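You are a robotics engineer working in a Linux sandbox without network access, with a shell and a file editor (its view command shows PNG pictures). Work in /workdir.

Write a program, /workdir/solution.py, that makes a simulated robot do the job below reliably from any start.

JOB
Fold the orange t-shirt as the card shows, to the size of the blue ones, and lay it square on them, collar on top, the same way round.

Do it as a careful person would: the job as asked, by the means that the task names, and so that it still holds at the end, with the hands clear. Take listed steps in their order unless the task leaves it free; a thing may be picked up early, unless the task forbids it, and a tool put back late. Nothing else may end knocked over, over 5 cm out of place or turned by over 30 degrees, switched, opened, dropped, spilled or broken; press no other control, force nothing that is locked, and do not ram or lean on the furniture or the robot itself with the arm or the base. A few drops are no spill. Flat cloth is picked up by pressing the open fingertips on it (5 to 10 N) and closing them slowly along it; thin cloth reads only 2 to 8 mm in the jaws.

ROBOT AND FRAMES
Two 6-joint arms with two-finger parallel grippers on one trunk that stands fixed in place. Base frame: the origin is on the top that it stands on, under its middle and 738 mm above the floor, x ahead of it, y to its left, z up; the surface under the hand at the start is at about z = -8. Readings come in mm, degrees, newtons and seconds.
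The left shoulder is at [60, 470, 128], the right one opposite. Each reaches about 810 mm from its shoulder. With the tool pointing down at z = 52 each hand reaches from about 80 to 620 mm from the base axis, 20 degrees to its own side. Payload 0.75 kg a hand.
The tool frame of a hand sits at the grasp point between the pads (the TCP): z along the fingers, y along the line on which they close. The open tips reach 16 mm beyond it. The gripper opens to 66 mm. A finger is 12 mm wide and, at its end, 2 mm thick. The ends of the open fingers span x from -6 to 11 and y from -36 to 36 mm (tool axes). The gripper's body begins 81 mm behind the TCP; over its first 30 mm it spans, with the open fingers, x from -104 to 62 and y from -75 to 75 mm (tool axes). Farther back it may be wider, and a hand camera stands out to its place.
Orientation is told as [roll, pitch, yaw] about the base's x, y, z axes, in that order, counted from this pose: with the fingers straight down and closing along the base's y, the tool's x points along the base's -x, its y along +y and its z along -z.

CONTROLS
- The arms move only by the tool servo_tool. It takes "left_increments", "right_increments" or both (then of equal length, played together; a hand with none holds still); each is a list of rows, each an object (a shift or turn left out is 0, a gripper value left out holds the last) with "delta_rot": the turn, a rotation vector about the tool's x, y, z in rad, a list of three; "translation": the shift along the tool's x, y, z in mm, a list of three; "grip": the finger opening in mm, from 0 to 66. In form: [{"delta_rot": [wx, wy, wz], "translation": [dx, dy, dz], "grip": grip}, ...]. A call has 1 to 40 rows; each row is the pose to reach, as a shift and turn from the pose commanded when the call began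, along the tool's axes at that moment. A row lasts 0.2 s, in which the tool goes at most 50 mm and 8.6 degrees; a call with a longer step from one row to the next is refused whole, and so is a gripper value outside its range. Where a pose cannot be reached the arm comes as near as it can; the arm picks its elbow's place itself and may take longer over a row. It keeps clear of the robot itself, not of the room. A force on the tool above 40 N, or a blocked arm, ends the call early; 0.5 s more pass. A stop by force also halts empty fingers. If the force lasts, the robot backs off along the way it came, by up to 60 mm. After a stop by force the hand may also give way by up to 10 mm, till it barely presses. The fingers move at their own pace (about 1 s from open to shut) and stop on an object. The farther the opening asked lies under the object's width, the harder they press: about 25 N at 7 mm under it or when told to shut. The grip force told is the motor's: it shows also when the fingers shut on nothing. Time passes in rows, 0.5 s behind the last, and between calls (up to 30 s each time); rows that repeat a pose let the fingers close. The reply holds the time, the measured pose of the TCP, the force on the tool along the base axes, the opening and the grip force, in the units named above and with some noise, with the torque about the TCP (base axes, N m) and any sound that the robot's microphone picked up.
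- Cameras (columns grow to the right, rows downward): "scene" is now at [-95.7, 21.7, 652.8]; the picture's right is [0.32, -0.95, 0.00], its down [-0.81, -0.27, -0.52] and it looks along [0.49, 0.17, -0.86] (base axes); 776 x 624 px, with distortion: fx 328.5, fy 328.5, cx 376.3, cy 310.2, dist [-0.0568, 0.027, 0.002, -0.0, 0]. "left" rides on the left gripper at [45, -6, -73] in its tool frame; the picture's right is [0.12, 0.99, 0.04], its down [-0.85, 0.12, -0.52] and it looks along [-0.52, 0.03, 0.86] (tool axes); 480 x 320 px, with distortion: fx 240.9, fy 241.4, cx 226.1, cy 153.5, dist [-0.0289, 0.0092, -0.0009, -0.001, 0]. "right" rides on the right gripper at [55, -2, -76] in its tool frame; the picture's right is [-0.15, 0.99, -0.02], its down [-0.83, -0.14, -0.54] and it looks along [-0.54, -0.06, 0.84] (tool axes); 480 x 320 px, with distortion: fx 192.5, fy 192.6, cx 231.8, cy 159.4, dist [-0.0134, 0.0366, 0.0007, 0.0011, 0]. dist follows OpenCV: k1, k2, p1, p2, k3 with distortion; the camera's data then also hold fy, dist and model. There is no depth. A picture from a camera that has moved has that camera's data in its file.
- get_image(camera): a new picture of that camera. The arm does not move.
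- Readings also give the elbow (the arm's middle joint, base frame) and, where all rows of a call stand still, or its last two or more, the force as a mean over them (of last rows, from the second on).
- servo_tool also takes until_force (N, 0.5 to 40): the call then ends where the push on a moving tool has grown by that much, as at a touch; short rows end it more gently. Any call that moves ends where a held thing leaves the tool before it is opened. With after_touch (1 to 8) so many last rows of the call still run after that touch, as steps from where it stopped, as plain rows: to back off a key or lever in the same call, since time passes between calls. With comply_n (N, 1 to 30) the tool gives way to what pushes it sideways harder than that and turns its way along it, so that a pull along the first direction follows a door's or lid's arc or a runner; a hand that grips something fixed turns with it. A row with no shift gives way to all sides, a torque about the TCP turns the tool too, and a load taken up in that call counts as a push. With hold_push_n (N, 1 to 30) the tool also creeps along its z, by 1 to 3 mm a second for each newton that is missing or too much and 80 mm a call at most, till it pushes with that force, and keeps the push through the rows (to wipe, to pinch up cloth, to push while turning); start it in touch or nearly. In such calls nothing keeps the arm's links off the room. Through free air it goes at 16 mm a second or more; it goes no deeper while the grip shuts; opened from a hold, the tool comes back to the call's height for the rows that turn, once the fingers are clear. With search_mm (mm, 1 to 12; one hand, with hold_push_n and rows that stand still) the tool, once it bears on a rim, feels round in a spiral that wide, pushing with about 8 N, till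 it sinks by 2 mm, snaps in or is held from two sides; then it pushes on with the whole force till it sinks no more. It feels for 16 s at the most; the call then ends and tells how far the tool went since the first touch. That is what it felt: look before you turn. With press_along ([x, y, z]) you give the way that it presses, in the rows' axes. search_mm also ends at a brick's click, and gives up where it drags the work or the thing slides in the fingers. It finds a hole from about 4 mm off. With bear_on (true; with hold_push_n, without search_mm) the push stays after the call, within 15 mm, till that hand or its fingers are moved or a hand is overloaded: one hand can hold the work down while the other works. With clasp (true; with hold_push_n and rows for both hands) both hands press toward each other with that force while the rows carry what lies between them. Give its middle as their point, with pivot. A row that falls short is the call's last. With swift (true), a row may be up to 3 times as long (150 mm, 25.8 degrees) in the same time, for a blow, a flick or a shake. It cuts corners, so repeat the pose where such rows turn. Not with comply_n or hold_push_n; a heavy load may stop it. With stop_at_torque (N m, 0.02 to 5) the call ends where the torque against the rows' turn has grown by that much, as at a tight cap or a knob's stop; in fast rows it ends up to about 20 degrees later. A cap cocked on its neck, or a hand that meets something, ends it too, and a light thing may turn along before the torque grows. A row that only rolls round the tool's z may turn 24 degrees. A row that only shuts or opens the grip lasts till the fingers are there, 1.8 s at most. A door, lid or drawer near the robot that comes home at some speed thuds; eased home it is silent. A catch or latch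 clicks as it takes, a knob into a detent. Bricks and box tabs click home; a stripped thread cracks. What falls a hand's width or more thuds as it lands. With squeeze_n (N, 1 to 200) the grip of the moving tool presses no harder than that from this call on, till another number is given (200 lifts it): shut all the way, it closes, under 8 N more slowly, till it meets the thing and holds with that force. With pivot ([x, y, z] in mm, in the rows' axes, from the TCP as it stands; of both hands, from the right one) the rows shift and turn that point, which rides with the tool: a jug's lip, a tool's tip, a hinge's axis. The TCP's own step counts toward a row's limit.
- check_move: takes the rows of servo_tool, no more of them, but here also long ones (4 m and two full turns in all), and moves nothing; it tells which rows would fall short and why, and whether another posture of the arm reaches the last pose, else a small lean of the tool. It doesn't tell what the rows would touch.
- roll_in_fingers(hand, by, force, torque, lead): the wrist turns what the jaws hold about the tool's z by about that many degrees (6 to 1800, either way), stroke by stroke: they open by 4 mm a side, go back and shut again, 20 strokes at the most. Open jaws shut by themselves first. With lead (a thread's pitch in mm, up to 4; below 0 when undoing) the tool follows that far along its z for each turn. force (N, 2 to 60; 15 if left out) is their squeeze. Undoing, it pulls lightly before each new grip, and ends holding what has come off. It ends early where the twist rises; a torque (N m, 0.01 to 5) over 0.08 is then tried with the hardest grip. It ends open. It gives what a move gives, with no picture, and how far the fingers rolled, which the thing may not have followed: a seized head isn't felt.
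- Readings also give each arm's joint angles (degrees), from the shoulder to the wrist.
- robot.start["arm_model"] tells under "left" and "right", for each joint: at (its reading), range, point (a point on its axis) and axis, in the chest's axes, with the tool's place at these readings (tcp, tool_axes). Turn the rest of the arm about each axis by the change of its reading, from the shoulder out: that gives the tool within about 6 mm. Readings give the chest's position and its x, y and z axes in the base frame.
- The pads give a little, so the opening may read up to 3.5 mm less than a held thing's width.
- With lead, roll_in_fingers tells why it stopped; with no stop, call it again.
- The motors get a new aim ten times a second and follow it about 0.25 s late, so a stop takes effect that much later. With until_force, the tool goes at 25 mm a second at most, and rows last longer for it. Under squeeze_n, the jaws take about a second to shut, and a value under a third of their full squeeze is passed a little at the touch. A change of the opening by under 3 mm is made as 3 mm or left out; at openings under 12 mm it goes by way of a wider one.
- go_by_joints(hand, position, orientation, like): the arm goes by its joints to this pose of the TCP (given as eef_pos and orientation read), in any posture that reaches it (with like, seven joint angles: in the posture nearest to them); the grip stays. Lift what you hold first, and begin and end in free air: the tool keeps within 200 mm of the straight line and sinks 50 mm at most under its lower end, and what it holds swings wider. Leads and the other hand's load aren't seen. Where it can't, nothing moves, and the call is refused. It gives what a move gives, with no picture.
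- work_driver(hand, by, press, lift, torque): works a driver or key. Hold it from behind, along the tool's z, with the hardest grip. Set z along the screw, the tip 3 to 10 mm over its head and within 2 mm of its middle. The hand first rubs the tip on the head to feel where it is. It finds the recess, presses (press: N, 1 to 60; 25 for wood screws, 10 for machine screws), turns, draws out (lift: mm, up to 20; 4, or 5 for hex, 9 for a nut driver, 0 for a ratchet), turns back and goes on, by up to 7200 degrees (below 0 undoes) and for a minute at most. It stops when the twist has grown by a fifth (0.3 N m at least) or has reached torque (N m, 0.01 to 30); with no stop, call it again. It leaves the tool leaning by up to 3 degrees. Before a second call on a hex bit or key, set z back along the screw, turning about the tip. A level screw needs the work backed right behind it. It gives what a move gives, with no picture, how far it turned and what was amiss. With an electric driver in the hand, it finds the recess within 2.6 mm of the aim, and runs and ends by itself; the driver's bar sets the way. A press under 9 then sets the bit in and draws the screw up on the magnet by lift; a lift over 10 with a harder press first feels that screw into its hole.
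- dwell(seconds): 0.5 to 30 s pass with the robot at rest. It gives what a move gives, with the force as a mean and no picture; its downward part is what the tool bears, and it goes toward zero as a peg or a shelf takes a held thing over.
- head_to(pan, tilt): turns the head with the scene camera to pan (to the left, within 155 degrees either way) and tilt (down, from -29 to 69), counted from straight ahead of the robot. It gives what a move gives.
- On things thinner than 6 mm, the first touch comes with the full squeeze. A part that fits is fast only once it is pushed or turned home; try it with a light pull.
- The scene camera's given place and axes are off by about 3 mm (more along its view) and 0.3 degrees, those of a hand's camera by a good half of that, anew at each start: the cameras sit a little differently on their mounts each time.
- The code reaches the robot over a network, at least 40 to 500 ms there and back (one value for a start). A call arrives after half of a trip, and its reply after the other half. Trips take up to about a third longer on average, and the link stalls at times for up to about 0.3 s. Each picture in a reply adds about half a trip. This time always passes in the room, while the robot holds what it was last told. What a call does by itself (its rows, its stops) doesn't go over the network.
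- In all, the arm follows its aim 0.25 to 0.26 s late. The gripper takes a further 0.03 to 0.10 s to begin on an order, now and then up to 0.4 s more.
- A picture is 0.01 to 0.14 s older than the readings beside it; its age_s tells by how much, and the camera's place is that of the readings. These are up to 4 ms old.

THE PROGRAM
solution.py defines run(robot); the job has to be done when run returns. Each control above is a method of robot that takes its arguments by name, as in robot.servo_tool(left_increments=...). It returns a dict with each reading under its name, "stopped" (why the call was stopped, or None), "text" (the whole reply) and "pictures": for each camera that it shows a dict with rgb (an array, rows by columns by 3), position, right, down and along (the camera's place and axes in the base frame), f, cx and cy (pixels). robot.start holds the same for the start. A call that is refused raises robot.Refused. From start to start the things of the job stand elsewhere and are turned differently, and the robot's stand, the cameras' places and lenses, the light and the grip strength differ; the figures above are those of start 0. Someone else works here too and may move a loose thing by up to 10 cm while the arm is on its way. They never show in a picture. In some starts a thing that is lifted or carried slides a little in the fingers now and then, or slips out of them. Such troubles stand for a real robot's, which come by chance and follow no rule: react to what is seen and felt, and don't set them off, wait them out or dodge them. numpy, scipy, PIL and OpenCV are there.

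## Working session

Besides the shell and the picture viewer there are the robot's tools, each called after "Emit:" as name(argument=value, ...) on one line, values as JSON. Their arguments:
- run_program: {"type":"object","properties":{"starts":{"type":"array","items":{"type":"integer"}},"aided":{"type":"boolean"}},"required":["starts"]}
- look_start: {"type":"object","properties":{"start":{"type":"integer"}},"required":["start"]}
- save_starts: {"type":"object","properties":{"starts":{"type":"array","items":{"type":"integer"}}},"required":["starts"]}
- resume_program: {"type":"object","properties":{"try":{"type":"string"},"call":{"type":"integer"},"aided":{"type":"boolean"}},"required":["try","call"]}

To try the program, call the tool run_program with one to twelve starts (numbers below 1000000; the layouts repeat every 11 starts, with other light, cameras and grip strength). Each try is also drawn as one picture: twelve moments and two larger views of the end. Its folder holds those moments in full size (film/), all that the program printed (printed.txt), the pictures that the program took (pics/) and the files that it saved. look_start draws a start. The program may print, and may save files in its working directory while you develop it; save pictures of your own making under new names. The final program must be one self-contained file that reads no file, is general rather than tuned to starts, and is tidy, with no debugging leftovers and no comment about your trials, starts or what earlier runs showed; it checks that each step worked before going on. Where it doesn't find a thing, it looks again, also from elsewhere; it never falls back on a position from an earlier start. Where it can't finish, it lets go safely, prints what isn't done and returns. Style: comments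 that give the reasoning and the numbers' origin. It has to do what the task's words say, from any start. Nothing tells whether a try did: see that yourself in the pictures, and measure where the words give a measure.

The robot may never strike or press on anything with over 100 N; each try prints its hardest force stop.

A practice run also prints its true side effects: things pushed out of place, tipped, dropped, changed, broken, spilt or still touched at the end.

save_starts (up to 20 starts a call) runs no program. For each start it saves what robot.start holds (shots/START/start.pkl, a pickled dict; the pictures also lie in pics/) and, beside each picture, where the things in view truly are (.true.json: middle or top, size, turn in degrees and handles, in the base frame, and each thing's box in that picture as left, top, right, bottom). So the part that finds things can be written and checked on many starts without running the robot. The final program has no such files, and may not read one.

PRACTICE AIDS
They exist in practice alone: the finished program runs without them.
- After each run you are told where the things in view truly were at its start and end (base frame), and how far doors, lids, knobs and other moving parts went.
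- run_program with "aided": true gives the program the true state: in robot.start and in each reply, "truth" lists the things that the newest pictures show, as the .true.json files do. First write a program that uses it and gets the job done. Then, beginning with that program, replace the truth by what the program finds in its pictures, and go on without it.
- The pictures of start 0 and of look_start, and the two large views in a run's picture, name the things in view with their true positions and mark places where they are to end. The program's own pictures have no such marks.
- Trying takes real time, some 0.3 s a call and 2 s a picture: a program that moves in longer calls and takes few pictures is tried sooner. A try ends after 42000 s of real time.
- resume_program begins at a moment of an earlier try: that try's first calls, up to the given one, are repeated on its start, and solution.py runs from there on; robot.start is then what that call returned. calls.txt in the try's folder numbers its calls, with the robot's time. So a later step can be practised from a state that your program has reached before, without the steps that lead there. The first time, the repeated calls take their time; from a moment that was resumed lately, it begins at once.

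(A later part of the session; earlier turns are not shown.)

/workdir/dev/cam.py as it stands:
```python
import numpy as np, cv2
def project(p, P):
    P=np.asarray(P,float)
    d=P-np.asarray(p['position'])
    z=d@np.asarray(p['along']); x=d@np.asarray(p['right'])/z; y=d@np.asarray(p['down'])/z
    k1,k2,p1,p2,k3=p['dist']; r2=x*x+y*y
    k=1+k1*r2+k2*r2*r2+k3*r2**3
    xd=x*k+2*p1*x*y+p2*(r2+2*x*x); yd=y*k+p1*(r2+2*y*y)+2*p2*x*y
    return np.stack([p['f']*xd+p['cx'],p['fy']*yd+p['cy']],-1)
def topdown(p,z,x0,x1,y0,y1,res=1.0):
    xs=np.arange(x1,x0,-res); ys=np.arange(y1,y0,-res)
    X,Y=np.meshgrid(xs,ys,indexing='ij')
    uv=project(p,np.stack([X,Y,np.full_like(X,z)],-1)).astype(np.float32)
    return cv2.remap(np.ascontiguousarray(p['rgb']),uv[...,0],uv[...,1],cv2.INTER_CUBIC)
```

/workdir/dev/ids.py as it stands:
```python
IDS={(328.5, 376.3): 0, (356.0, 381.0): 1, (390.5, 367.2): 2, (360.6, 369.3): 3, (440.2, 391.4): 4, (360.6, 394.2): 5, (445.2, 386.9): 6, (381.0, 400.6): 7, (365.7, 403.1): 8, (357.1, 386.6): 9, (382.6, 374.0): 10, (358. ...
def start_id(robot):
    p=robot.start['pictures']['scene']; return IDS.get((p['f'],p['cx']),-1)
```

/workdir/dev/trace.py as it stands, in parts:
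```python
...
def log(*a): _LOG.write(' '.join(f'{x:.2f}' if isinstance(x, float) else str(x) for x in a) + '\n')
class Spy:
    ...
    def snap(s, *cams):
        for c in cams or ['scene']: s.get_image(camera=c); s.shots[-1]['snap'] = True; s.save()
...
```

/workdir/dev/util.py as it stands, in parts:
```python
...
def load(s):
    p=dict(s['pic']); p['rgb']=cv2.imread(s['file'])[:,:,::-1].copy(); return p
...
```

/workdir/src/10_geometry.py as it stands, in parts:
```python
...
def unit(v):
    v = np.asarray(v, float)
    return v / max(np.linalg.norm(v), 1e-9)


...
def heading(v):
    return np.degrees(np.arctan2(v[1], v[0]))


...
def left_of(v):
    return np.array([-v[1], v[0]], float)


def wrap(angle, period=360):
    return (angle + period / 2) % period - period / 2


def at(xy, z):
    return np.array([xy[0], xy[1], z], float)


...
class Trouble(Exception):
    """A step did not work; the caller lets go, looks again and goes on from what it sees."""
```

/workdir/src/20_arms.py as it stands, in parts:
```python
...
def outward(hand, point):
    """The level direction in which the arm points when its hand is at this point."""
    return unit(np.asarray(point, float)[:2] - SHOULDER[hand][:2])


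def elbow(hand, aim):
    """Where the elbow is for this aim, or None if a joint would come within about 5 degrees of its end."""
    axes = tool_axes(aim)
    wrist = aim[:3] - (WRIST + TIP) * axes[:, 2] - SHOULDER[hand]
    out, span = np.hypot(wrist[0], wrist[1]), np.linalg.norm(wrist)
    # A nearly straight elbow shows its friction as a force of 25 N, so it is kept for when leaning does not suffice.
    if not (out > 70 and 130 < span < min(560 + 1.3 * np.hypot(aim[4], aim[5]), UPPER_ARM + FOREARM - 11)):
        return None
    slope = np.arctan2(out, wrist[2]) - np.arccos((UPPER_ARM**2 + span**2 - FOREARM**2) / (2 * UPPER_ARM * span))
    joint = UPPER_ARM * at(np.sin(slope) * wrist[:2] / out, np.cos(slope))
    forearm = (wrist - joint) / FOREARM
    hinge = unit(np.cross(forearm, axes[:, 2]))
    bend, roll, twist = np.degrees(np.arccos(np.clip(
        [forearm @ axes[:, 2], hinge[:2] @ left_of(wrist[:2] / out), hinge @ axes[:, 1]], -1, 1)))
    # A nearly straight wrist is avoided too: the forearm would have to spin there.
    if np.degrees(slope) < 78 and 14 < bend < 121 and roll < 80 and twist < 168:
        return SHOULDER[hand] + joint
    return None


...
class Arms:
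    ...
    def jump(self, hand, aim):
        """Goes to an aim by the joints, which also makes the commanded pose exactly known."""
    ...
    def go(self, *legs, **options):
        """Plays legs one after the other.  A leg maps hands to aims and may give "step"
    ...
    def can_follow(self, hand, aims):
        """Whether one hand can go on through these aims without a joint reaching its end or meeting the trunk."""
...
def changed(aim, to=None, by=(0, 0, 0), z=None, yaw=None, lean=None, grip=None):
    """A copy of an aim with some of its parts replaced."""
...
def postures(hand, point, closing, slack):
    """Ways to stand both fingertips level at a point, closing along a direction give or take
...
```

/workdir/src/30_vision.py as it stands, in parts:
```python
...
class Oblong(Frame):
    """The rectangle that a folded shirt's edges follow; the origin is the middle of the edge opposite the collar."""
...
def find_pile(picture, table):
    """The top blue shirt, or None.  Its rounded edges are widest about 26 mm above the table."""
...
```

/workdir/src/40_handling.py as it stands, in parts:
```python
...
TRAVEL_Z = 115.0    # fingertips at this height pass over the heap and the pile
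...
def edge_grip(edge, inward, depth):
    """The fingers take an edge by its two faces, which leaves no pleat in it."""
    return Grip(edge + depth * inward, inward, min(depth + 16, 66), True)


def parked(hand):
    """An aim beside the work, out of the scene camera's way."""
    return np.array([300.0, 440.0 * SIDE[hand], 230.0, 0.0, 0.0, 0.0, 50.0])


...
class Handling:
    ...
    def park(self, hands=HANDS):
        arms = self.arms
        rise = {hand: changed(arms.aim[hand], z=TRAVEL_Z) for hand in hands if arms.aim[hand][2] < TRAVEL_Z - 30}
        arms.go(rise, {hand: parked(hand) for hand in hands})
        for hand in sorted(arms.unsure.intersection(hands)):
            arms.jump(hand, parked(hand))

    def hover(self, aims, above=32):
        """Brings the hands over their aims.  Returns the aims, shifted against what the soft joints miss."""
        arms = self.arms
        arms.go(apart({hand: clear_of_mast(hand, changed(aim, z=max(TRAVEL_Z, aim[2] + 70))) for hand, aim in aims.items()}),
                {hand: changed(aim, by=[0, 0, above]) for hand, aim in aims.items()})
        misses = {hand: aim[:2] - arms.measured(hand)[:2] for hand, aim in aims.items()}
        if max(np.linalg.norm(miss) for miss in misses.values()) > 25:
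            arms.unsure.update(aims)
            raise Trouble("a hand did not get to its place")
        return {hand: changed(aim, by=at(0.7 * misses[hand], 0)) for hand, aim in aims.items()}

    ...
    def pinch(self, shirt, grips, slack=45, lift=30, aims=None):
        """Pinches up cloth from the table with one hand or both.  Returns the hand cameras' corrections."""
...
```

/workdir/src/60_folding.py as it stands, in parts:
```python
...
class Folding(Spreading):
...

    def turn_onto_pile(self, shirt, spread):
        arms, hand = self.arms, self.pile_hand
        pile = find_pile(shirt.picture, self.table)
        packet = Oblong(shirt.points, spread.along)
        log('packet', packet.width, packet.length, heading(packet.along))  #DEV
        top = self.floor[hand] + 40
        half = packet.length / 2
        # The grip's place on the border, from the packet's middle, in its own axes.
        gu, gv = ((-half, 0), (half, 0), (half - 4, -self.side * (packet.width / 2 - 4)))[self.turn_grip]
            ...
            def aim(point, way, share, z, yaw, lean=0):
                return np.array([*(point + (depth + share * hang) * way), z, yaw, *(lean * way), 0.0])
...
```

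```bash
cd /workdir && cat dev/exp5.py dev/runmock.py dev/build.sh dev/trace.py dev/sh2.py
```

```text
def run(robot):
    sid = start_id(robot); k = min(sid, 11)
    robot = Spy(robot); job = robot.job = Folding(robot)
    job.dip = (205, 255)[k // 6]; job.draw = k % 2 == 1; job.side_grip = k // 2 % 2; job.hem_grip = k % 3; job.turn_grip = (k + k // 3) % 3; job.prefer = k not in (6,)
    log('variants dip', job.dip, 'draw', job.draw, 'side', job.side_grip, 'hem', job.hem_grip, 'turn', job.turn_grip)
    job.survey()
    def attempt(f, tries=1):
        for _ in range(tries):
            try: return f()
            except Trouble as e:
                log('TROUBLE', e); job.let_go(HANDS)
        return 'trouble'
    import os
    if os.environ.get('FLAT'):
        robot.r.flat(HEM_X - 12, job.lane); done = ['hem', 'hem']
    else:
        attempt(job.draw_out)
        done = ['a', 'b', attempt(lambda: job.lay_diagonally(job.look(), [0, -job.side]))]
    while done[-1]:
        shirt = job.look()
        if job.arms.reply['time_s'] > 215 and done[-1] not in ('hem', 'sleeves') or job.arms.reply['time_s'] > 250: return
        done.append(attempt(lambda: job.spread_step(shirt, done))); log('STEP', done[-1])
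    spread = Spread(shirt)
    attempt(lambda: job.fold_side(job.look(), spread, -job.side), 2)
    attempt(lambda: job.fold_side(job.look(), spread, job.side), 2)
    if attempt(lambda: job.fold_hem_up(job.look(8), spread), 2): return
    attempt(lambda: job.turn_onto_pile(job.look(14), spread), 2)
    job.look(50)
import sys,os,runpy,time,shutil,traceback; sys.path.insert(0,'/workdir/dev')
from mock import *
state=sys.argv[1]
for st in map(int,sys.argv[2].split(',')):
    d=f'/workdir/runs/mock_start{st}'; shutil.rmtree(d,ignore_errors=True); os.makedirs(d+'/pics'); os.chdir(d); t=time.time()
    m=Mock(st,state,seed=st+100*int(sys.argv[3]) if len(sys.argv)>3 else st)
    try: runpy.run_path('/workdir/solution.py')['run'](m)
    except Exception: traceback.print_exc()
    S=pickle.load(open('shots.pkl','rb')) if os.path.exists('shots.pkl') else []
    for k,(im,s) in enumerate(zip(m.pics[1:],S)): cv2.imwrite(f'pics/{k+1:03d}_{s["cam"]}.png',im[:,:,::-1])
    print('start',st,'robot s',round(m.t),'busy',round(m.busy),'real',round(time.time()-t))
#!/bin/sh
cd /workdir && cat src/*.py dev/trace.py dev/ids.py $1 > solution.py


# ===== development tracing (not part of the final program) =====
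import pickle as _pickle, time as _time, sys as _sys
np.set_printoptions(precision=1, suppress=True, linewidth=220)
_LOG = open('log.txt', 'w', buffering=1)
def log(*a): _LOG.write(' '.join(f'{x:.2f}' if isinstance(x, float) else str(x) for x in a) + '\n')
class Spy:
    def __init__(s, robot):
        s.r = robot; s.start = robot.start; s.Refused = robot.Refused; s.n = 0; s.t0 = _time.time(); s.T = None; s.B = None; s.shots = []; s.job = None; s.marks = []; s.see(robot.start)
    def see(s, o):
        for th in o.get('truth') or []:
            if 'orange' in th['name']: s.T = th
        b = [th for th in o.get('truth') or [] if 'blue' in th['name']]
        if b: s.B = max(b, key=lambda t: t['top_z'])
    def __getattr__(s, name):
        def call(**kw):
            f = _sys._getframe(1); st = []
            while f and f.f_code.co_name not in ('run', '<module>'):
                if f.f_code.co_name not in ('go', '_play', 'do', 'attempt', 'picture', 'look', 'snap', 'work', '<lambda>', 'spread_step'): st.append(f.f_code.co_name)
                f = f.f_back
            tag = '.'.join(st[:3][::-1])
            try: o = getattr(s.r, name)(**kw)
            except s.Refused as e: log('REFUSED', tag, e); raise
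            s.n += 1; s.see(o)
            line = f"{s.n} t={o.get('time_s')} r={_time.time()-s.t0:.0f} {name[:5]} {tag}"
            for h in HANDS:
                if name != 'check_move' and (h + '_increments' in kw or kw.get('hand') == h):
                    a = Arms.__new__(Arms); a.reply = o
                    line += f" | {h[0]} {a.measured(h)} g{o[h+'_grip_force']:.0f} F{np.round(o[h+'_ft_force']).astype(int)}"
            if name == 'get_image':
                p = o['pictures'][kw['camera']]
                s.shots.append(dict(tag=tag, n=s.n, cam=kw['camera'], pic={k: v for k, v in p.items() if k != 'rgb'}, T=s.T, B=s.B, marks=[],
                                    st={h: v.copy() for h, v in s.job.arms.aim.items()}, z=getattr(s.job, 'table', -5), yc=getattr(s.job, 'lane', 0),
                                    job={k: v for k, v in vars(s.job).items() if isinstance(v, (int, float, str, dict))}))
                s.save()
                if s.T and kw['camera'] == 'scene': line += f" {np.array(s.T['own_corners'] + [s.T['neck']]).astype(int).tolist()} open {s.T['lies_open']} top {s.T['top_z']}"
            log(' '.join(line.split()))
            extra = [x for x in o['text'].split('\n') if x and not x.startswith(('time_s', 'left_', 'right_', 'chest', 'head', 'left joints', 'right joints', 'stops so', 'picture'))]
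            if extra and name != 'get_image': log('   TEXT', extra)
            return o
        return call
    def note(s, *a):
        log('   note', *a); s.shots[-1]['note'] = a; s.save()
    def snap(s, *cams):
        for c in cams or ['scene']: s.get_image(camera=c); s.shots[-1]['snap'] = True; s.save()
    def save(s): _pickle.dump(s.shots, open('shots.pkl', 'wb'))
    def mark(s, *pts):
        sc = [x for x in s.shots if x['cam'] == 'scene' and not x.get('snap')]
        if sc: sc[-1]['marks'].append(np.array([np.asarray(p, float)[:2] for p in pts])); s.save()
# usage: sh2.py RUN starts res ncol selector   selector: python expr on (S, k, s) list -> indexes
import sys; sys.path.insert(0,'/workdir/dev')
from util import *
def dirs(run,starts):
    ds=sorted(sum([glob.glob(f'/workdir/runs/{r}_*') for r in run.split(',')],[]),key=lambda d:(int(d.split('start')[1].split('_')[0]),d))
    return [d for d in ds if starts=='all' or d.split('start')[1].split('_')[0] in starts.split(',')]
def air(s): return any(v[2]>60 and v[-1]<1 for v in s['st'].values())
def tile(d,s,res,half=(280,280),cen=None,dz=4):
    p=load(s)
    if s['cam']!='scene':
        k=2*half[1]/res/480; im=cv2.resize(p['rgb'],None,fx=k,fy=k,interpolation=cv2.INTER_AREA)
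    elif air(s) and s.get('snap'):
        c=project(p,np.mean([v[:3]-[0,0,min(v[2]/2,130)] for v in s['st'].values() if v[-1]<1],0)); r=int(half[1]*.62)
        im=cv2.resize(cv2.getRectSubPix(p['rgb'],(2*r,int(2*r*half[0]/half[1])),(float(c[0]),float(c[1]))),(int(2*half[1]/res),int(2*half[0]/res)),interpolation=cv2.INTER_CUBIC)
    else:
        c=cen if cen is not None else (np.array(s['T']['centre']) if s.get('T') else s.get('cen',(320,0)))
        if half[0]>=270: c=(320,c[1])
        im=topdown(p,s.get('z',-5)+dz,c[0]-half[0],c[0]+half[0],c[1]-half[1],c[1]+half[1],res); f=lambda q:(int((c[1]+half[1]-q[1])/res),int((c[0]+half[0]-q[0])/res))
        if s.get('T'):
            for q,col in zip(s['T']['own_corners']+[s['T']['neck']],[(255,0,0)]*2+[(0,200,0)]*2+[(0,0,255)]): cv2.circle(im,f(q),2,col,-1)
        for m in s.get('marks',[]):
            cv2.polylines(im,[np.array([f(q) for q in m],np.int32)],False,(0,255,255),1)
    return label(im,d.split('start')[1]+f" #{s.get('n','')} "+s['tag'][-18:]+(f" t{s['T']['top_z']-s['z']:.0f}" if s.get('T') else ''),.4)
```

```bash
cd /workdir && dev/build.sh dev/exp5.py && FLAT=1 python3 dev/runmock.py down 0,8 2>&1 | tail -30; tail -n 14 runs/mock_start0/log.txt | cut -c1-220; tail -n 14 runs/mock_start8/log.txt | cut -c1-220
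```

```text
  File "/workdir/solution.py", line 224, in _rows
    raise Trouble("there is no smooth way for the hands")
<run_path>.Trouble: there is no smooth way for the hands

During handling of the above exception, another exception occurred:

Traceback (most recent call last):
  File "/workdir/dev/runmock.py", line 7, in <module>
    try: runpy.run_path('/workdir/solution.py')['run'](m)
         ~~~~~~~~~~~~~~~~~~~~~~~~~~~~~~~~~~~~~~~~~~~~~^^^
  File "/workdir/solution.py", line 1031, in run
    attempt(lambda: job.turn_onto_pile(job.look(14), spread), 2)
    ~~~~~~~^^^^^^^^^^^^^^^^^^^^^^^^^^^^^^^^^^^^^^^^^^^^^^^^^^^^^
  File "/workdir/solution.py", line 1015, in attempt
    log('TROUBLE', e); job.let_go(HANDS)
                       ~~~~~~~~~~^^^^^^^
  File "/workdir/solution.py", line 620, in let_go
    self.park(hands)
    ~~~~~~~~~^^^^^^^
  File "/workdir/solution.py", line 554, in park
    arms.go(rise, {hand: parked(hand) for hand in hands})
    ~~~~~~~^^^^^^^^^^^^^^^^^^^^^^^^^^^^^^^^^^^^^^^^^^^^^^
  File "/workdir/solution.py", line 186, in go
    rows += self._rows(rows[-1], leg, 3 if options.get("swift") else 1)
            ~~~~~~~~~~^^^^^^^^^^^^^^^^^^^^^^^^^^^^^^^^^^^^^^^^^^^^^^^^^
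  File "/workdir/solution.py", line 224, in _rows
    raise Trouble("there is no smooth way for the hands")
<run_path>.Trouble: there is no smooth way for the hands
start 0 robot s 156 busy 65 real 12
start 8 robot s 180 busy 76 real 11
route [ 206.9 -202.7   -8.   105.7   -0.     0.     0. ] [ 177.6 -188.8   50.   -72.5   15.     0.6    0. ]
84 t=139.8 r=10 servo turn_onto_pile.pinch.hover | r [ 180. -210.3 36. 105.7 4.8 1.4 56. ] g0 F[0 0 4]
85 t=140.0 r=10 get_i turn_onto_pile.pinch.correction
   note [0. 0.] [ 180.  -210.3]
86 t=142.6 r=11 servo turn_onto_pile.pinch | r [ 206.9 -202.7 4.8 105.7 4.8 1.4 4. ] g20 F[0 0 4]
87 t=144.4 r=11 servo turn_onto_pile | r [ 300.3 -201.5 213.4 105.7 -0. -0. 4. ] g20 F[0 0 4]
88 t=144.6 r=11 get_i turn_onto_pile [[309, -197, 33], [299, -182, 54], [308, -202, 33], [304, -150, 32], [311, -208, 34]] open 0.5 top 217.0
89 t=149.4 r=11 servo turn_onto_pile | r [ 321.6 -182.6 205.4 -72.5 -0. -0. 4. ] g20 F[0 0 4]
90 t=149.6 r=11 get_i turn_onto_pile [[309, -197, 32], [320, -199, 46], [308, -202, 33], [304, -150, 32], [313, -207, 33]] open 0.5 top 209.0
91 t=151.8 r=11 servo turn_onto_pile | r [ 177.6 -188.8 50. -72.5 15. 0.6 4. ] g20 F[0 0 4]
92 t=152.0 r=11 get_i turn_onto_pile [[299, -198, 33], [298, -188, 32], [308, -202, 33], [304, -149, 32], [313, -207, 33]] open 0.5 top 58.0
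93 t=153.6 r=11 servo turn_onto_pile | r [ 121.7 -191.2 90. -72.5 14.1 -3.3 46. ] g0 F[0 0 4]
94 t=156.0 r=11 servo turn_onto_pile.park | l [300. 440. 230. 0. -0. 0. 50.] g0 F[0 0 4] | r [ 300. -440. 230. 0. 0. -0. 50.] g0 F[0 0 4]
95 t=156.2 r=11 get_i [[299, -198, 33], [298, -188, 32], [308, -202, 33], [304, -149, 32], [313, -207, 33]] open 0.5 top 58.0
route [457.9  37.4  -1.   71.5   7.6  22.8   0. ] [ 252.6 -218.6   57.   240.8  -14.5    3.7    0. ]
94 t=163.2 r=10 servo turn_onto_pile.pinch.hover | r [489.1 26.9 43. 71.5 4.2 25.9 66. ] g0 F[0 0 4]
95 t=163.4 r=10 get_i turn_onto_pile.pinch.correction
   note [0. 0.] [489.1  26.9]
96 t=166.0 r=10 servo turn_onto_pile.pinch | r [457.9 37.4 6.8 71.5 2.9 24.3 4. ] g20 F[0 0 4]
97 t=168.2 r=10 servo turn_onto_pile | r [324.8 45.5 270.5 71.5 11.9 23.1 4. ] g20 F[0 0 4]
98 t=168.4 r=10 get_i turn_onto_pile [[405, 95, 1], [431, -23, 1], [447, -32, 1], [325, 45, 274], [325, 34, 197]] open 0.5 top 274.0
99 t=173.0 r=10 servo turn_onto_pile | r [ 53.1 -168.2 269.5 240.8 0. 0. 4. ] g20 F[0 0 4]
100 t=173.2 r=10 get_i turn_onto_pile [[175, -8, 1], [410, -20, 1], [231, -75, 1], [53, -168, 273], [51, -176, 194]] open 0.5 top 273.0
101 t=177.2 r=11 servo turn_onto_pile | r [ 252.6 -218.6 57. -119.2 -14.5 3.7 4. ] g20 F[0 0 4]
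102 t=177.4 r=11 get_i turn_onto_pile [[174, -8, 1], [407, -20, 1], [216, -83, 1], [253, -219, 61], [209, -210, 39]] open 0.5 top 61.0
103 t=179.0 r=11 servo turn_onto_pile | r [ 306.9 -232.3 97. -119.2 -14.5 3.7 46. ] g0 F[0 0 4]
TROUBLE there is no smooth way for the hands
104 t=180.4 r=11 servo let_go | l [300. 440. 308. 0. -0. -0. 30.] g0 F[0 0 4] | r [ 306.9 -232.3 175. -119.2 -14.5 3.7 30. ] g0 F[0 0 4]
```

```bash
cd /workdir && cat dev/mock.py dev/util.py dev/lib.py; python3 - <<'E'
import pickle
s=pickle.load(open('/workdir/shots/0/start.pkl','rb'))
print(s['arm_model']['left'])
E
```

```text
"""Crude offline stand-in: ideal arms + single-layer PBD cloth. Only for catching coding errors."""
import sys,pickle,json,os; sys.path.insert(0,'/workdir/dev')
from util import *
from scipy.spatial import Delaunay
HALF=np.array([[0,0],[147,0],[140,255],[172,240],[222,305],[128,385],[55,402],[50,412],[0,400]],float)
if os.path.exists('/workdir/dev/half.npy'): HALF=np.load('/workdir/dev/half.npy')
POLY=np.vstack([HALF[1:],(HALF*[-1,1])[-2:0:-1]])
def mesh(h=19):
    B=np.vstack([np.linspace(a,b,max(1,round(np.linalg.norm(b-a)/h)),endpoint=False) for a,b in zip(POLY,np.roll(POLY,-1,0))])
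    c=POLY.astype(np.float32)
    I=[(x+(j%2)*h/2,y) for j,y in enumerate(np.arange(0,430,h*.866)) for x in np.arange(-14*h,260,h)]
    U=np.vstack([B,[p for p in I if cv2.pointPolygonTest(c,(float(p[0]),float(p[1])),True)>h*.5]])
    T=Delaunay(U).simplices; T=T[[cv2.pointPolygonTest(c,tuple(map(float,U[t].mean(0))),True)>1 for t in T]]
    return U,T
U,TRI=mesh()
ED={}
for t in TRI:
    for k in range(3): ED.setdefault(tuple(sorted((t[k],t[k-1]))),[]).append(t[k-2])
E=np.array(list(ED)); EB=np.array([v for v in ED.values() if len(v)==2])
def colour(E):
    out=[]
    for e in E:
        for used,l in out:
            if e[0] not in used and e[1] not in used: used.update(e); l.append(e); break
        else: out.append((set(e),[e]))
    return [(np.array(l)[:,0],np.array(l)[:,1],np.linalg.norm(U[np.array(l)[:,0]]-U[np.array(l)[:,1]],axis=1)) for _,l in out]
CE,CB=colour(E),colour(EB)
near=lambda p:int(np.linalg.norm(U-p,axis=1).argmin())
KEY=[near(HALF[1]*[-1,1]),near(HALF[1]),near(HALF[4]),near(HALF[4]*[-1,1]),near(HALF[-1])]
class Mock:
    class Refused(Exception): pass
    def __init__(s,start,state='heap',seed=0,sol=None):
        s.rng=np.random.default_rng(seed); s.sol=sol
        s0=pickle.load(open(f'/workdir/shots/{start}/start.pkl','rb')); s.cam=s0['pictures']['scene']
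        th=json.load(open(f'/workdir/shots/{start%11}/pics/000_scene.true.json'))['things']
        s.blue=sorted([t for t in th if 'blue' in t['name']],key=lambda t:t['top_z']); c=[t for t in th if 'orange' in t['name']][0]['centre']
        s.z=s.blue[1]['top_z']-40; s.t=0; s.busy=0; s.pics=[]
        s.pose={h:(np.array(s0[h+'_eef_pos'],float),rpy(*s0[h+'_orientation'])) for h in('left','right')}
        s.grip={h:66. for h in s.pose}; s.held={}; s.land=np.zeros(len(U))
        s.pilepoly=np.array(s.blue[1]['corners'],np.float32)[:,:2]
        if state=='heap':
            a=s.rng.uniform(0,6.28); W=(U-U.mean(0))@np.array([[np.cos(a),np.sin(a)],[-np.sin(a),np.cos(a)]])*[1,s.rng.choice([-1,1])]
            s.X=np.column_stack([W+c[:2],np.full(len(U),s.z+450.)])+s.rng.normal(0,2,(len(U),3)); s.V=np.zeros_like(s.X)
            i=s.rng.integers(len(U)); p=np.array([c[0],c[1],s.z+450.]); s.X+=p-s.X[i]
            for k in range(260): s.step({0:([i],(p-[0,0,max(0,k-120)*3])[None])})
            for k in range(30): s.step({})
        else:
            y0=100 if s.blue[1]['centre'][1]<0 else -90
            s.X=np.column_stack([U[:,1]+120,y0-U[:,0]*(-1 if state=='down' else 1),np.full(len(U),s.z+2.)]); s.V=np.zeros_like(s.X)
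        s.start={**s.reply(),'arm_model':s0['arm_model'],'pictures':{'scene':s.render()}}
    def flat(s,x,y):
        s.X=np.column_stack([U[:,1]+x,y+U[:,0],np.full(len(U),s.z+2.)]); s.V=np.zeros_like(s.X); s.held={}
    def step(s,pins,dt=.02):
        s.V[:,2]-=9810*dt; s.V*=.93; P=s.X+s.V*dt; w=np.ones(len(U))
        for i,p in pins.values(): w[i]=0; P[i]=p
        a=s.pilepoly; e=np.roll(a,-1,0)-a; d=s.X[:,None,:2]-a; cr=e[:,0]*d[...,1]-e[:,1]*d[...,0]
        floor=s.z+2+38*((cr>0).all(1)|(cr<0).all(1))
        on=(P[:,2]<floor)&(w>0); P[on,:2]=s.X[on,:2]; P[on,2]=floor[on]+s.rng.uniform(0,.5,on.sum()); w[on]=.3
        for it in range(3):
            for i,p in pins.values():
                d=P-p[0]; L=np.linalg.norm(d,axis=1)+1e-9; P-=d*(np.maximum(0,1-1.02*np.linalg.norm(U-U[i[0]],axis=1)/L)*(w>0))[:,None]
            for grp,k in([(CB,.12)] if it==0 else [])+[(CE,1.)]:
                for a,b,r in grp:
                    d=P[a]-P[b]; L=np.sqrt((d*d).sum(1))+1e-9; d*=(k*(L-r)/L/(w[a]+w[b]+1e-9))[:,None]
                    P[a]-=d*w[a,None]; P[b]+=d*w[b,None]
            P[:,2]=np.maximum(P[:,2],floor)
        m=P[:,:2]-s.X[:,:2]; L=np.linalg.norm(m,axis=1)+1e-9; P[on,:2]-=(m*np.minimum(1,1.2/L)[:,None])[on]
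        s.clock=getattr(s,'clock',0)+1; s.land[P[:,2]>floor+14]=s.clock
        s.V=(P-s.X)/dt; s.X=P
    def truth(s):
        X=np.round(s.X)
        return [dict(name='orange t-shirt',centre=X.mean(0).round().tolist(),own_corners=X[KEY[:4]].tolist(),neck=X[KEY[4]].tolist(),top_z=X[:,2].max(),lies_open=.5,corners=X[KEY[:4]].tolist())]+s.blue[::-1]
    def reply(s):
        o={'stopped':None,'text':'','pictures':{},'time_s':round(s.t,1),'truth':s.truth()}
        for h,(p,R) in s.pose.items():
            o[h+'_eef_pos']=s.actual(h).tolist(); o[h+'_orientation']=Rot.from_matrix(R@DOWN).as_euler('xyz',degrees=True).tolist()
            o[h+'_opening']=max(s.grip[h],4 if h in s.held else 0); o[h+'_grip_force']=20*(s.grip[h]<1); o[h+'_ft_force']=[0,0,4+max(0,s.actual(h)[2]-p[2])]
        return o
    def actual(s,h):
        p,R=s.pose[h]; p=p+[0,0,max(0,s.z-(p[2]+16*R[2,2]))]
        if len(s.held)==2:
            o='left' if h=='right' else 'right'; d=p+16*R[:,2]-s.pose[o][0]-16*s.pose[o][1][:,2]; L=np.linalg.norm(d)
            m=np.linalg.norm(U[s.held[h]][:,None]-U[s.held[o]][None],axis=-1).min()+10
            if L>m: p=p-d/L*(L-m)*.4
        return p
    def go_by_joints(s,hand,position,orientation):
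        s.pose[hand]=(np.array(position),rpy(*orientation)); s.t+=1.5; return s.reply()
    def dwell(s,seconds): s.t+=seconds; return s.reply()
    def check_move(s,**k): return {**s.reply(),'text':'all rows are reached'}
    def head_to(s,pan,tilt):
        a,t=np.radians([pan,tilt]); u=np.array([np.cos(a),np.sin(a),0]); al=u*np.cos(t)-[0,0,np.sin(t)]; r=np.array([u[1],-u[0],0])
        s.cam={**s.cam,'along':al,'right':r,'down':np.cross(al,r),'position':np.array([-88,70*u[1],657.])}; s.t+=1.2; return s.reply()
    def servo_tool(s,swift=False,**kw):
        inc={k.split('_')[0]:v for k,v in kw.items() if k.endswith('increments')}; json.dumps(kw)
        n={len(v) for v in inc.values()}; assert len(n)==1 and 1<=max(n)<=40
        base=dict(s.pose); f=3 if swift else 1; awake=0
        for k in range(max(n)+2):
            prev={h:s.actual(h)+16*s.pose[h][1][:,2] for h in s.pose}
            for h,rows in inc.items():
                r=rows[min(k,len(rows)-1)]; p0,R0=base[h]; p=p0+R0@r['translation']; R=R0@Rot.from_rotvec(r['delta_rot']).as_matrix()
                assert np.linalg.norm(p-s.pose[h][0])<=50*f and np.degrees(Rot.from_matrix(R.T@s.pose[h][1]).magnitude())<=8.6*f
                s.pose[h]=(p,R); g=r.get('grip',s.grip[h]); assert 0<=g<=66
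                tip=p+16*R[:,2]
                if tip[2]<s.z-20: print('MOCK: deep',h,tip)
                if g<3 and s.grip[h]>=3:
                    d=np.linalg.norm(s.X[:,:2]-tip[:2],axis=1)+np.maximum(0,abs(s.X[:,2]-tip[2])-50)
                    i=np.nonzero(d<max(13,d.min()+1))[0]
                    if d.min()<22: s.held[h]=i[np.argsort(d[i])]
                if g>8: s.held.pop(h,None)
                s.grip[h]=g
            if s.held: awake=4
            if awake:
                awake-=1; s.busy+=.2; cur={h:s.actual(h)+16*s.pose[h][1][:,2] for h in s.held}
                for j in range(1,11): s.step({h:(i,np.tile(prev[h]+(cur[h]-prev[h])*j/10+[0,0,4],(len(i),1))) for h,i in s.held.items()})
            s.t+=.2
        return s.reply()
    def render(s):
        im=np.full((624,776,3),200,np.uint8); px=lambda P:np.round(project(s.cam,P)*16).astype(np.int32)
        for t in s.blue:
            C=np.array(t['corners'],float); i=np.argsort(C[:,2]); a=C[i[:2],:2].mean(0); b=C[i[2:],:2].mean(0); u=(b-a)/np.linalg.norm(b-a); v=np.array([-u[1],u[0]])
            f=lambda L:px(np.array([[*(a+u*y+v*x),t['top_z']-10] for x,y in L]))
            cv2.fillPoly(im,[f([(-75,8),(75,8),(82,16),(89,195),(55,212),(50,222),(25,213),(0,211),(-25,213),(-50,222),(-55,212),(-89,195),(-82,16)])],(70,110,180),cv2.LINE_AA,4)
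            cv2.polylines(im,[f([(55*np.cos(q),212-52*np.sin(q)) for q in np.linspace(0,3.14,12)])],False,(55,88,145),6,cv2.LINE_AA,4)
        X=s.X; n=np.cross(X[TRI[:,1]]-X[TRI[:,0]],X[TRI[:,2]]-X[TRI[:,0]]); front=(n*(s.cam['position']-X[TRI[:,0]])).sum(1)>0
        c=U[TRI].mean(1); fish=((c[:,0]/52)**2+((c[:,1]-275)/24)**2<1)&~front; wave=(abs(c[:,0])<55)&(abs(c[:,1]-228)<5)&~front
        uv=px(X)
        for k in np.argsort(s.land[TRI].mean(1)+X[TRI,2].mean(1)*.01):
            cv2.fillConvexPoly(im,uv[TRI[k]],(205,205,195) if fish[k] else (70,55,65) if wave[k] else (190,110,40),8,4)
        s.pics.append(im); return {**s.cam,'rgb':im}
    def get_image(s,camera): s.t+=.2; return {**s.reply(),'pictures':{camera:s.render()}}
import pickle,glob,cv2,numpy as np,json,sys,os
sys.path.insert(0,'/workdir/dev')
from cam import *
from scipy.spatial.transform import Rotation as Rot
np.set_printoptions(precision=1,suppress=True,linewidth=200)
DOWN=np.diag([-1.,1.,-1.])
def rpy(r=0,p=0,y=0): return Rot.from_euler('xyz',[r,p,y],degrees=True).as_matrix()@DOWN
def shots(d):
    S=pickle.load(open(d+'/shots.pkl','rb'))
    fs=sorted(f for f in glob.glob(d+'/pics/*.png') if not os.path.basename(f).startswith('000'))
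    fs=fs[len(fs)-len(S):]
    for s,f in zip(S,fs):
        assert s['cam'] in os.path.basename(f),(f,s['cam'])
        s['file']=f
    return S
def load(s):
    p=dict(s['pic']); p['rgb']=cv2.imread(s['file'])[:,:,::-1].copy(); return p
def grid(ims,n,out='/workdir/pics/a.png'):
    h=max(i.shape[0] for i in ims); w=max(i.shape[1] for i in ims)
    ims=[np.pad(i,((0,h-i.shape[0]),(0,w-i.shape[1]),(0,0))) for i in ims]
    ims+= [np.zeros_like(ims[0])]*(-len(ims)%n)
    cv2.imwrite(out,np.vstack([np.hstack(ims[k:k+n]) for k in range(0,len(ims),n)])[:,:,::-1])
def label(im,t,sc=.45):
    im=np.ascontiguousarray(im); cv2.putText(im,t,(3,14),0,sc,(0,0,0),3); cv2.putText(im,t,(3,14),0,sc,(0,255,0),1); return im
import sys,glob; sys.path.insert(0,'/workdir/dev')
from util import *
import util as U
for f in sorted(glob.glob('/workdir/src/*.py')): exec(compile(open(f).read(),f,'exec'))
def crop(img,c,r,sc=1.0):
    r=np.broadcast_to(r,2)
    im=cv2.getRectSubPix(np.ascontiguousarray(img),(int(2*r[1]),int(2*r[0])),(float(MAP_Y-c[1]-.5),float(MAP_X-c[0]-.5)))
    im=cv2.resize(im,None,fx=sc,fy=sc,interpolation=cv2.INTER_AREA if sc<1 else cv2.INTER_CUBIC)
    return im,(lambda q:(int(round((c[1]+r[1]-q[1])*sc)),int(round((c[0]+r[0]-q[0])*sc))))
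def u8(col): return np.clip(col*215,0,255).astype(np.uint8)
def poly(im,f,pts,col,closed=True): cv2.polylines(im,[np.array([f(q) for q in pts],np.int32)],closed,col,1,cv2.LINE_AA)
{'at': [35.79, -12.14, 0.0, 79.47, -0.01, 113.45, 35.72], 'range': [[-175.0, 175.0], [-104.0, 70.0], [0.0, 0.0], [2.0, 178.0], [-175.0, 175.0], [-105.0, 126.0], [-175.0, 175.0]], 'point': [[60.0, 470.0, -48.0], [60.0, 470.0, 0.0], [60.0, 470.0, 0.0], [56.0, 472.9, 305.8], [205.7, 364.9, 382.9], [280.6, 311.0, 421.5], [279.4, 311.8, 316.7]], 'axis': [[0.0, 0.0, -1.0], [0.5848, 0.8112, 0.0], [0.0, 0.0, 0.0], [0.5848, 0.8112, 0.0], [-0.7485, 0.5396, -0.3854], [0.5848, 0.8112, 0.0001], [0.011, -0.0081, 0.9999]], 'slides': [False, False, False, False, False, False, False], 'tcp': [278.5, 312.6, 221.8], 'tool_axes': [[-0.9999, 0.0002, 0.0102], [0.0003, 1.0, 0.0081], [-0.0102, 0.0081, -0.9999]]}
```

```bash
cd /workdir && python3 - <<'E'
import re
p='src/20_arms.py'; s=open(p).read()
old=s[s.index("    bend, roll, twist = np.degrees"):s.index("    # A nearly straight wrist is avoided")]
new='''    bend, roll = np.degrees(np.arccos(np.clip([forearm @ axes[:, 2], hinge[:2] @ left_of(wrist[:2] / out)], -1, 1)))
    twist = heading([hinge @ axes[:, 1], np.cross(axes[:, 1], hinge) @ axes[:, 2]])
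    twist += 360 * round((aim[3] - heading(wrist) - twist) / 360)    # the yaw counts whole turns too
'''
s=s.replace(old,new).replace("and twist < 168:","and abs(twist) < 168:")
open(p,'w').write(s)
p='src/40_handling.py'; s=open(p).read()
old=s[s.index("        arms.go(rise, {hand: parked"):s.index("    def hover")]
new='''        smooth = [hand for hand in hands if arms.can_follow(hand, [rise.get(hand, arms.aim[hand]), parked(hand)])]
        if rise or smooth:
            arms.go(rise, {hand: parked(hand) for hand in smooth})
        for hand in hands:
            if hand in arms.unsure or hand not in smooth:
                arms.jump(hand, parked(hand))

'''
s=s.replace(old,new); open(p,'w').write(s)
E
dev/build.sh dev/exp5.py && FLAT=1 python3 dev/runmock.py down 0,1,2,3,4,5,6,7,8,9,10 2>&1 | tail -30; grep  "TROUBLE\|GAP\|route" runs/mock_start*/log.txt | cut -c1-200
```

```text
start 0 robot s 158 busy 66 real 11
start 1 robot s 151 busy 58 real 10
start 2 robot s 196 busy 84 real 13
start 3 robot s 195 busy 77 real 13
start 4 robot s 177 busy 76 real 12
start 5 robot s 151 busy 55 real 9
start 6 robot s 289 busy 117 real 18
start 7 robot s 150 busy 55 real 9
start 8 robot s 165 busy 64 real 12
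start 9 robot s 185 busy 75 real 13
start 10 robot s 152 busy 62 real 11
runs/mock_start0/log.txt:route [308.7  44.6  -8.   84.8   0.7   8.    0. ] [ 144.  -190.2   50.   -87.5   15.     0.6    0. ]
runs/mock_start0/log.txt:TROUBLE the right hand cannot reach [ 128. -191.   59.]
runs/mock_start0/log.txt:route [ 209.8 -197.1   -8.    93.5   -0.     0.     0. ] [ 177.5 -188.8   50.   -87.5   15.     0.6    0. ]
runs/mock_start0/log.txt:TROUBLE the right hand cannot reach [ 122. -191.   90.]
runs/mock_start1/log.txt:route [459.7  65.6  -2.   92.9  -1.6  32.    0. ] [ 333.6 -213.9   56.   -89.   -35.    -0.6    0. ]
runs/mock_start10/log.txt:route [471.7  14.9  -2.  -88.3   0.5 -16.    0. ] [358.4 311.2  56.  -50.   26.8  22.5   0. ]
runs/mock_start17/log.txt:route [477.   18.   -4.  -47.8  10.7 -11.9   0. ] [ 207.   459.6   54.  -131.1   11.3   -9.9    0. ]
runs/mock_start2/log.txt:GAP 9.62 51.80
runs/mock_start2/log.txt:route [467.   92.3  -6.  -48.8   5.3  -6.    0. ] [ 196.6  340.3   52.  -110.7   32.7  -12.4    0. ]
runs/mock_start3/log.txt:route [407.9 -63.4  -6.  -94.7  -2.  -23.9   0. ] [279.2 256.3  52.  -62.5  31.   16.2   0. ]
runs/mock_start4/log.txt:route [470.2   0.4  -2.   57.6   8.6  13.5   0. ] [206.5 -98.7  56.  -47.2 -25.7 -23.8   0. ]
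runs/mock_start5/log.txt:route [315.8 -68.   -9.  -94.9  -1.4 -15.9   0. ] [ 416.5  217.1   49.  -134.9  -24.8   24.7    0. ]
runs/mock_start6/log.txt:TROUBLE the right hand holds nothing
runs/mock_start6/log.txt:route [461.6 125.8  -4.  -45.7   0.   -0.    0. ] [ 203.   459.9   54.  -130.    26.8  -22.5    0. ]
runs/mock_start7/log.txt:route [314.6  17.9  -6.   95.9  -0.    0.    0. ] [ 239.4 -468.3   52.   -63.6   31.3   15.6    0. ]
runs/mock_start8/log.txt:GAP 7.83 46.40
runs/mock_start8/log.txt:TROUBLE there is no way to the pile
runs/mock_start8/log.txt:TROUBLE there is no way to the pile
runs/mock_start9/log.txt:route [317.6 -76.7  -3.  -96.4  -1.8 -15.9   0. ] [305.9 281.4  55.  -33.3 -19.2 -29.3   0. ]
```

```bash
cd /workdir && python3 - <<'E'
p='src/60_folding.py'; s=open(p).read()
old=s[s.index("    def turn_onto_pile"):]
new='''    def ways_to_pile(self, packet, pile, kind):
        hand = self.pile_hand
        top, half = self.floor[hand] + 40, packet.length / 2
        # The grip's place on the border, from the packet's middle, in its own axes.
        gu, gv = ((-half, 0), (half, 0), (half - 4, -self.side * (packet.width / 2 - 4)))[kind]
        depth = (40, 52, 44)[kind]
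        edge = packet.middle + gu * packet.along + gv * packet.across
        end = pile.middle + gu * pile.along - gv * pile.across
        inward, onward = unit(packet.middle - edge), unit(pile.middle - end)
        grip = edge_grip(edge, inward, depth)
        hang = 2 * np.hypot(gu, gv) - depth

        def aim(point, way, share, z, yaw, lean=0):
            return np.array([*(point + (depth + share * hang) * way), z, yaw, *(lean * way), 0.0])

        turn = wrap(heading(-onward) - heading(inward))
        for lean, (_, start, _), whole in itertools.product(
                (35, 15, 0), postures(hand, at(grip.point, self.floor[hand]), inward, 15)[:12], (turn, turn - 360 * np.sign(turn))):
            yaw = start[3] + whole
            if abs(yaw - heading(outward(hand, pile.middle))) < 190:
                aims = [aim(edge, inward, 0.35, 0.65 * hang, start[3]), aim(edge, inward, 0.7, hang + 80, start[3]),
                        aim(end, onward, 1.08, top + hang + 40, yaw), aim(end, onward, 0.6, top + 0.72 * hang, yaw, 0.2 * lean),
                        aim(end, onward, 0.17, top + 0.3 * hang, yaw, 0.7 * lean), aim(end, onward, 0, top + 18, yaw, lean)]
                release = [changed(aims[-1], by=at(-back * onward, rise), grip=opening)
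                           for back, rise, opening in ((2, 2, 15), (8, 5, 30), (16, 9, 46), (24, 12, 46), (44, 18, 46), (56, 40, 46))]
                if self.arms.can_follow(hand, [changed(start, z=TRAVEL_Z), start] + aims + release):
                    log('route', kind, start, aims[-1])  #DEV
                    yield grip, start, aims, release

    def turn_onto_pile(self, shirt, spread):
        arms, hand = self.arms, self.pile_hand
        pile = find_pile(shirt.picture, self.table)
        packet = Oblong(shirt.points, spread.along)
        log('packet', packet.width, packet.length, heading(packet.along))  #DEV
        way = next((way for kind in (self.turn_grip, 1, 2, 0) for way in self.ways_to_pile(packet, pile, kind)), None)
        if way is None:
            raise Trouble("there is no way to the pile")
        grip, start, aims, release = way
        self.pinch(shirt, {hand: grip}, lift=14, aims={hand: start})
        arms.go(*[{hand: aim, "step": 35} for aim in aims[:2]])
        self.robot.snap()  #DEV
        arms.go({hand: aims[2], "step": 35})
        self.robot.snap()  #DEV
        arms.go(*[{hand: aim, "step": 28} for aim in aims[3:]])
        self.robot.snap()  #DEV
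        arms.go(*[{hand: aim} for aim in release])
        self.park()
'''
s=s.replace(old,new); open(p,'w').write(s)
E
dev/build.sh dev/exp5.py && (FLAT=1 python3 dev/runmock.py down 0,8,4,1 2>&1 | tail -30; grep  "TROUBLE\|GAP\|route" runs/mock_start{0,8,4,1}/log.txt | cut -c1-200) & (sleep 2; cd /workdir; python3 dev/runmock.py heap 9,3,6,7 2>&1 | tail; grep  "TROUBLE\|GAP\|route\|STEP" runs/mock_start{9,3,6,7}/log.txt | cut -c1-200); wait
```

```text
start 0 robot s 137 busy 55 real 10
start 8 robot s 180 busy 75 real 13
start 4 robot s 177 busy 76 real 12
start 1 robot s 151 busy 58 real 10
runs/mock_start0/log.txt:route 0 [308.7  44.6  -8.   99.8  -1.4   7.9   0. ] [ 144.  -190.2   50.   -72.5   15.     0.6    0. ]
runs/mock_start8/log.txt:GAP 7.83 46.40
runs/mock_start8/log.txt:route 2 [465.8 -15.4  -1.   53.5   9.5  12.9   0. ] [ 276.2 -170.7   57.   -71.1  -33.1  -11.3    0. ]
runs/mock_start4/log.txt:route 2 [470.2   0.4  -2.   57.6   8.6  13.5   0. ] [206.5 -98.7  56.  -47.2 -25.7 -23.8   0. ]
runs/mock_start1/log.txt:route 1 [459.7  65.6  -2.   92.9  -1.6  32.    0. ] [ 333.6 -213.9   56.   -89.   -35.    -0.6    0. ]
start 9 robot s 252 busy 133 real 20
start 3 robot s 245 busy 126 real 19
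start 6 robot s 254 busy 143 real 20
start 7 robot s 217 busy 69 real 14
runs/mock_start9/log.txt:STEP hem
runs/mock_start9/log.txt:STEP hem
runs/mock_start9/log.txt:STEP turn
runs/mock_start9/log.txt:STEP hem
runs/mock_start9/log.txt:STEP hem
runs/mock_start9/log.txt:STEP hem
runs/mock_start9/log.txt:STEP hem
runs/mock_start9/log.txt:STEP hem
runs/mock_start9/log.txt:STEP hem
runs/mock_start3/log.txt:STEP hem
runs/mock_start3/log.txt:STEP hem
runs/mock_start3/log.txt:STEP hem
runs/mock_start3/log.txt:STEP hem
runs/mock_start3/log.txt:STEP hem
runs/mock_start3/log.txt:STEP hem
runs/mock_start3/log.txt:STEP hem
runs/mock_start3/log.txt:STEP turn
runs/mock_start6/log.txt:STEP diagonal
runs/mock_start6/log.txt:STEP hem
runs/mock_start6/log.txt:STEP hem
runs/mock_start6/log.txt:STEP hem
runs/mock_start6/log.txt:STEP hem
runs/mock_start6/log.txt:STEP turn
runs/mock_start6/log.txt:STEP hem
runs/mock_start6/log.txt:STEP hem
runs/mock_start7/log.txt:GAP 5.45 169.71
runs/mock_start7/log.txt:STEP hem
runs/mock_start7/log.txt:STEP hem
runs/mock_start7/log.txt:STEP turn
runs/mock_start7/log.txt:TROUBLE the left hand holds nothing
runs/mock_start7/log.txt:STEP trouble
runs/mock_start7/log.txt:TROUBLE the left hand holds nothing
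runs/mock_start7/log.txt:STEP trouble
runs/mock_start7/log.txt:TROUBLE the left hand holds nothing
runs/mock_start7/log.txt:STEP trouble
runs/mock_start7/log.txt:TROUBLE the left hand holds nothing
runs/mock_start7/log.txt:STEP trouble
runs/mock_start7/log.txt:TROUBLE the left hand holds nothing
runs/mock_start7/log.txt:STEP trouble
runs/mock_start7/log.txt:TROUBLE the left hand holds nothing
runs/mock_start7/log.txt:STEP trouble
runs/mock_start7/log.txt:TROUBLE the left hand holds nothing
runs/mock_start7/log.txt:STEP trouble
runs/mock_start7/log.txt:TROUBLE the left hand holds nothing
runs/mock_start7/log.txt:STEP trouble
runs/mock_start7/log.txt:TROUBLE the left hand holds nothing
runs/mock_start7/log.txt:STEP trouble
```

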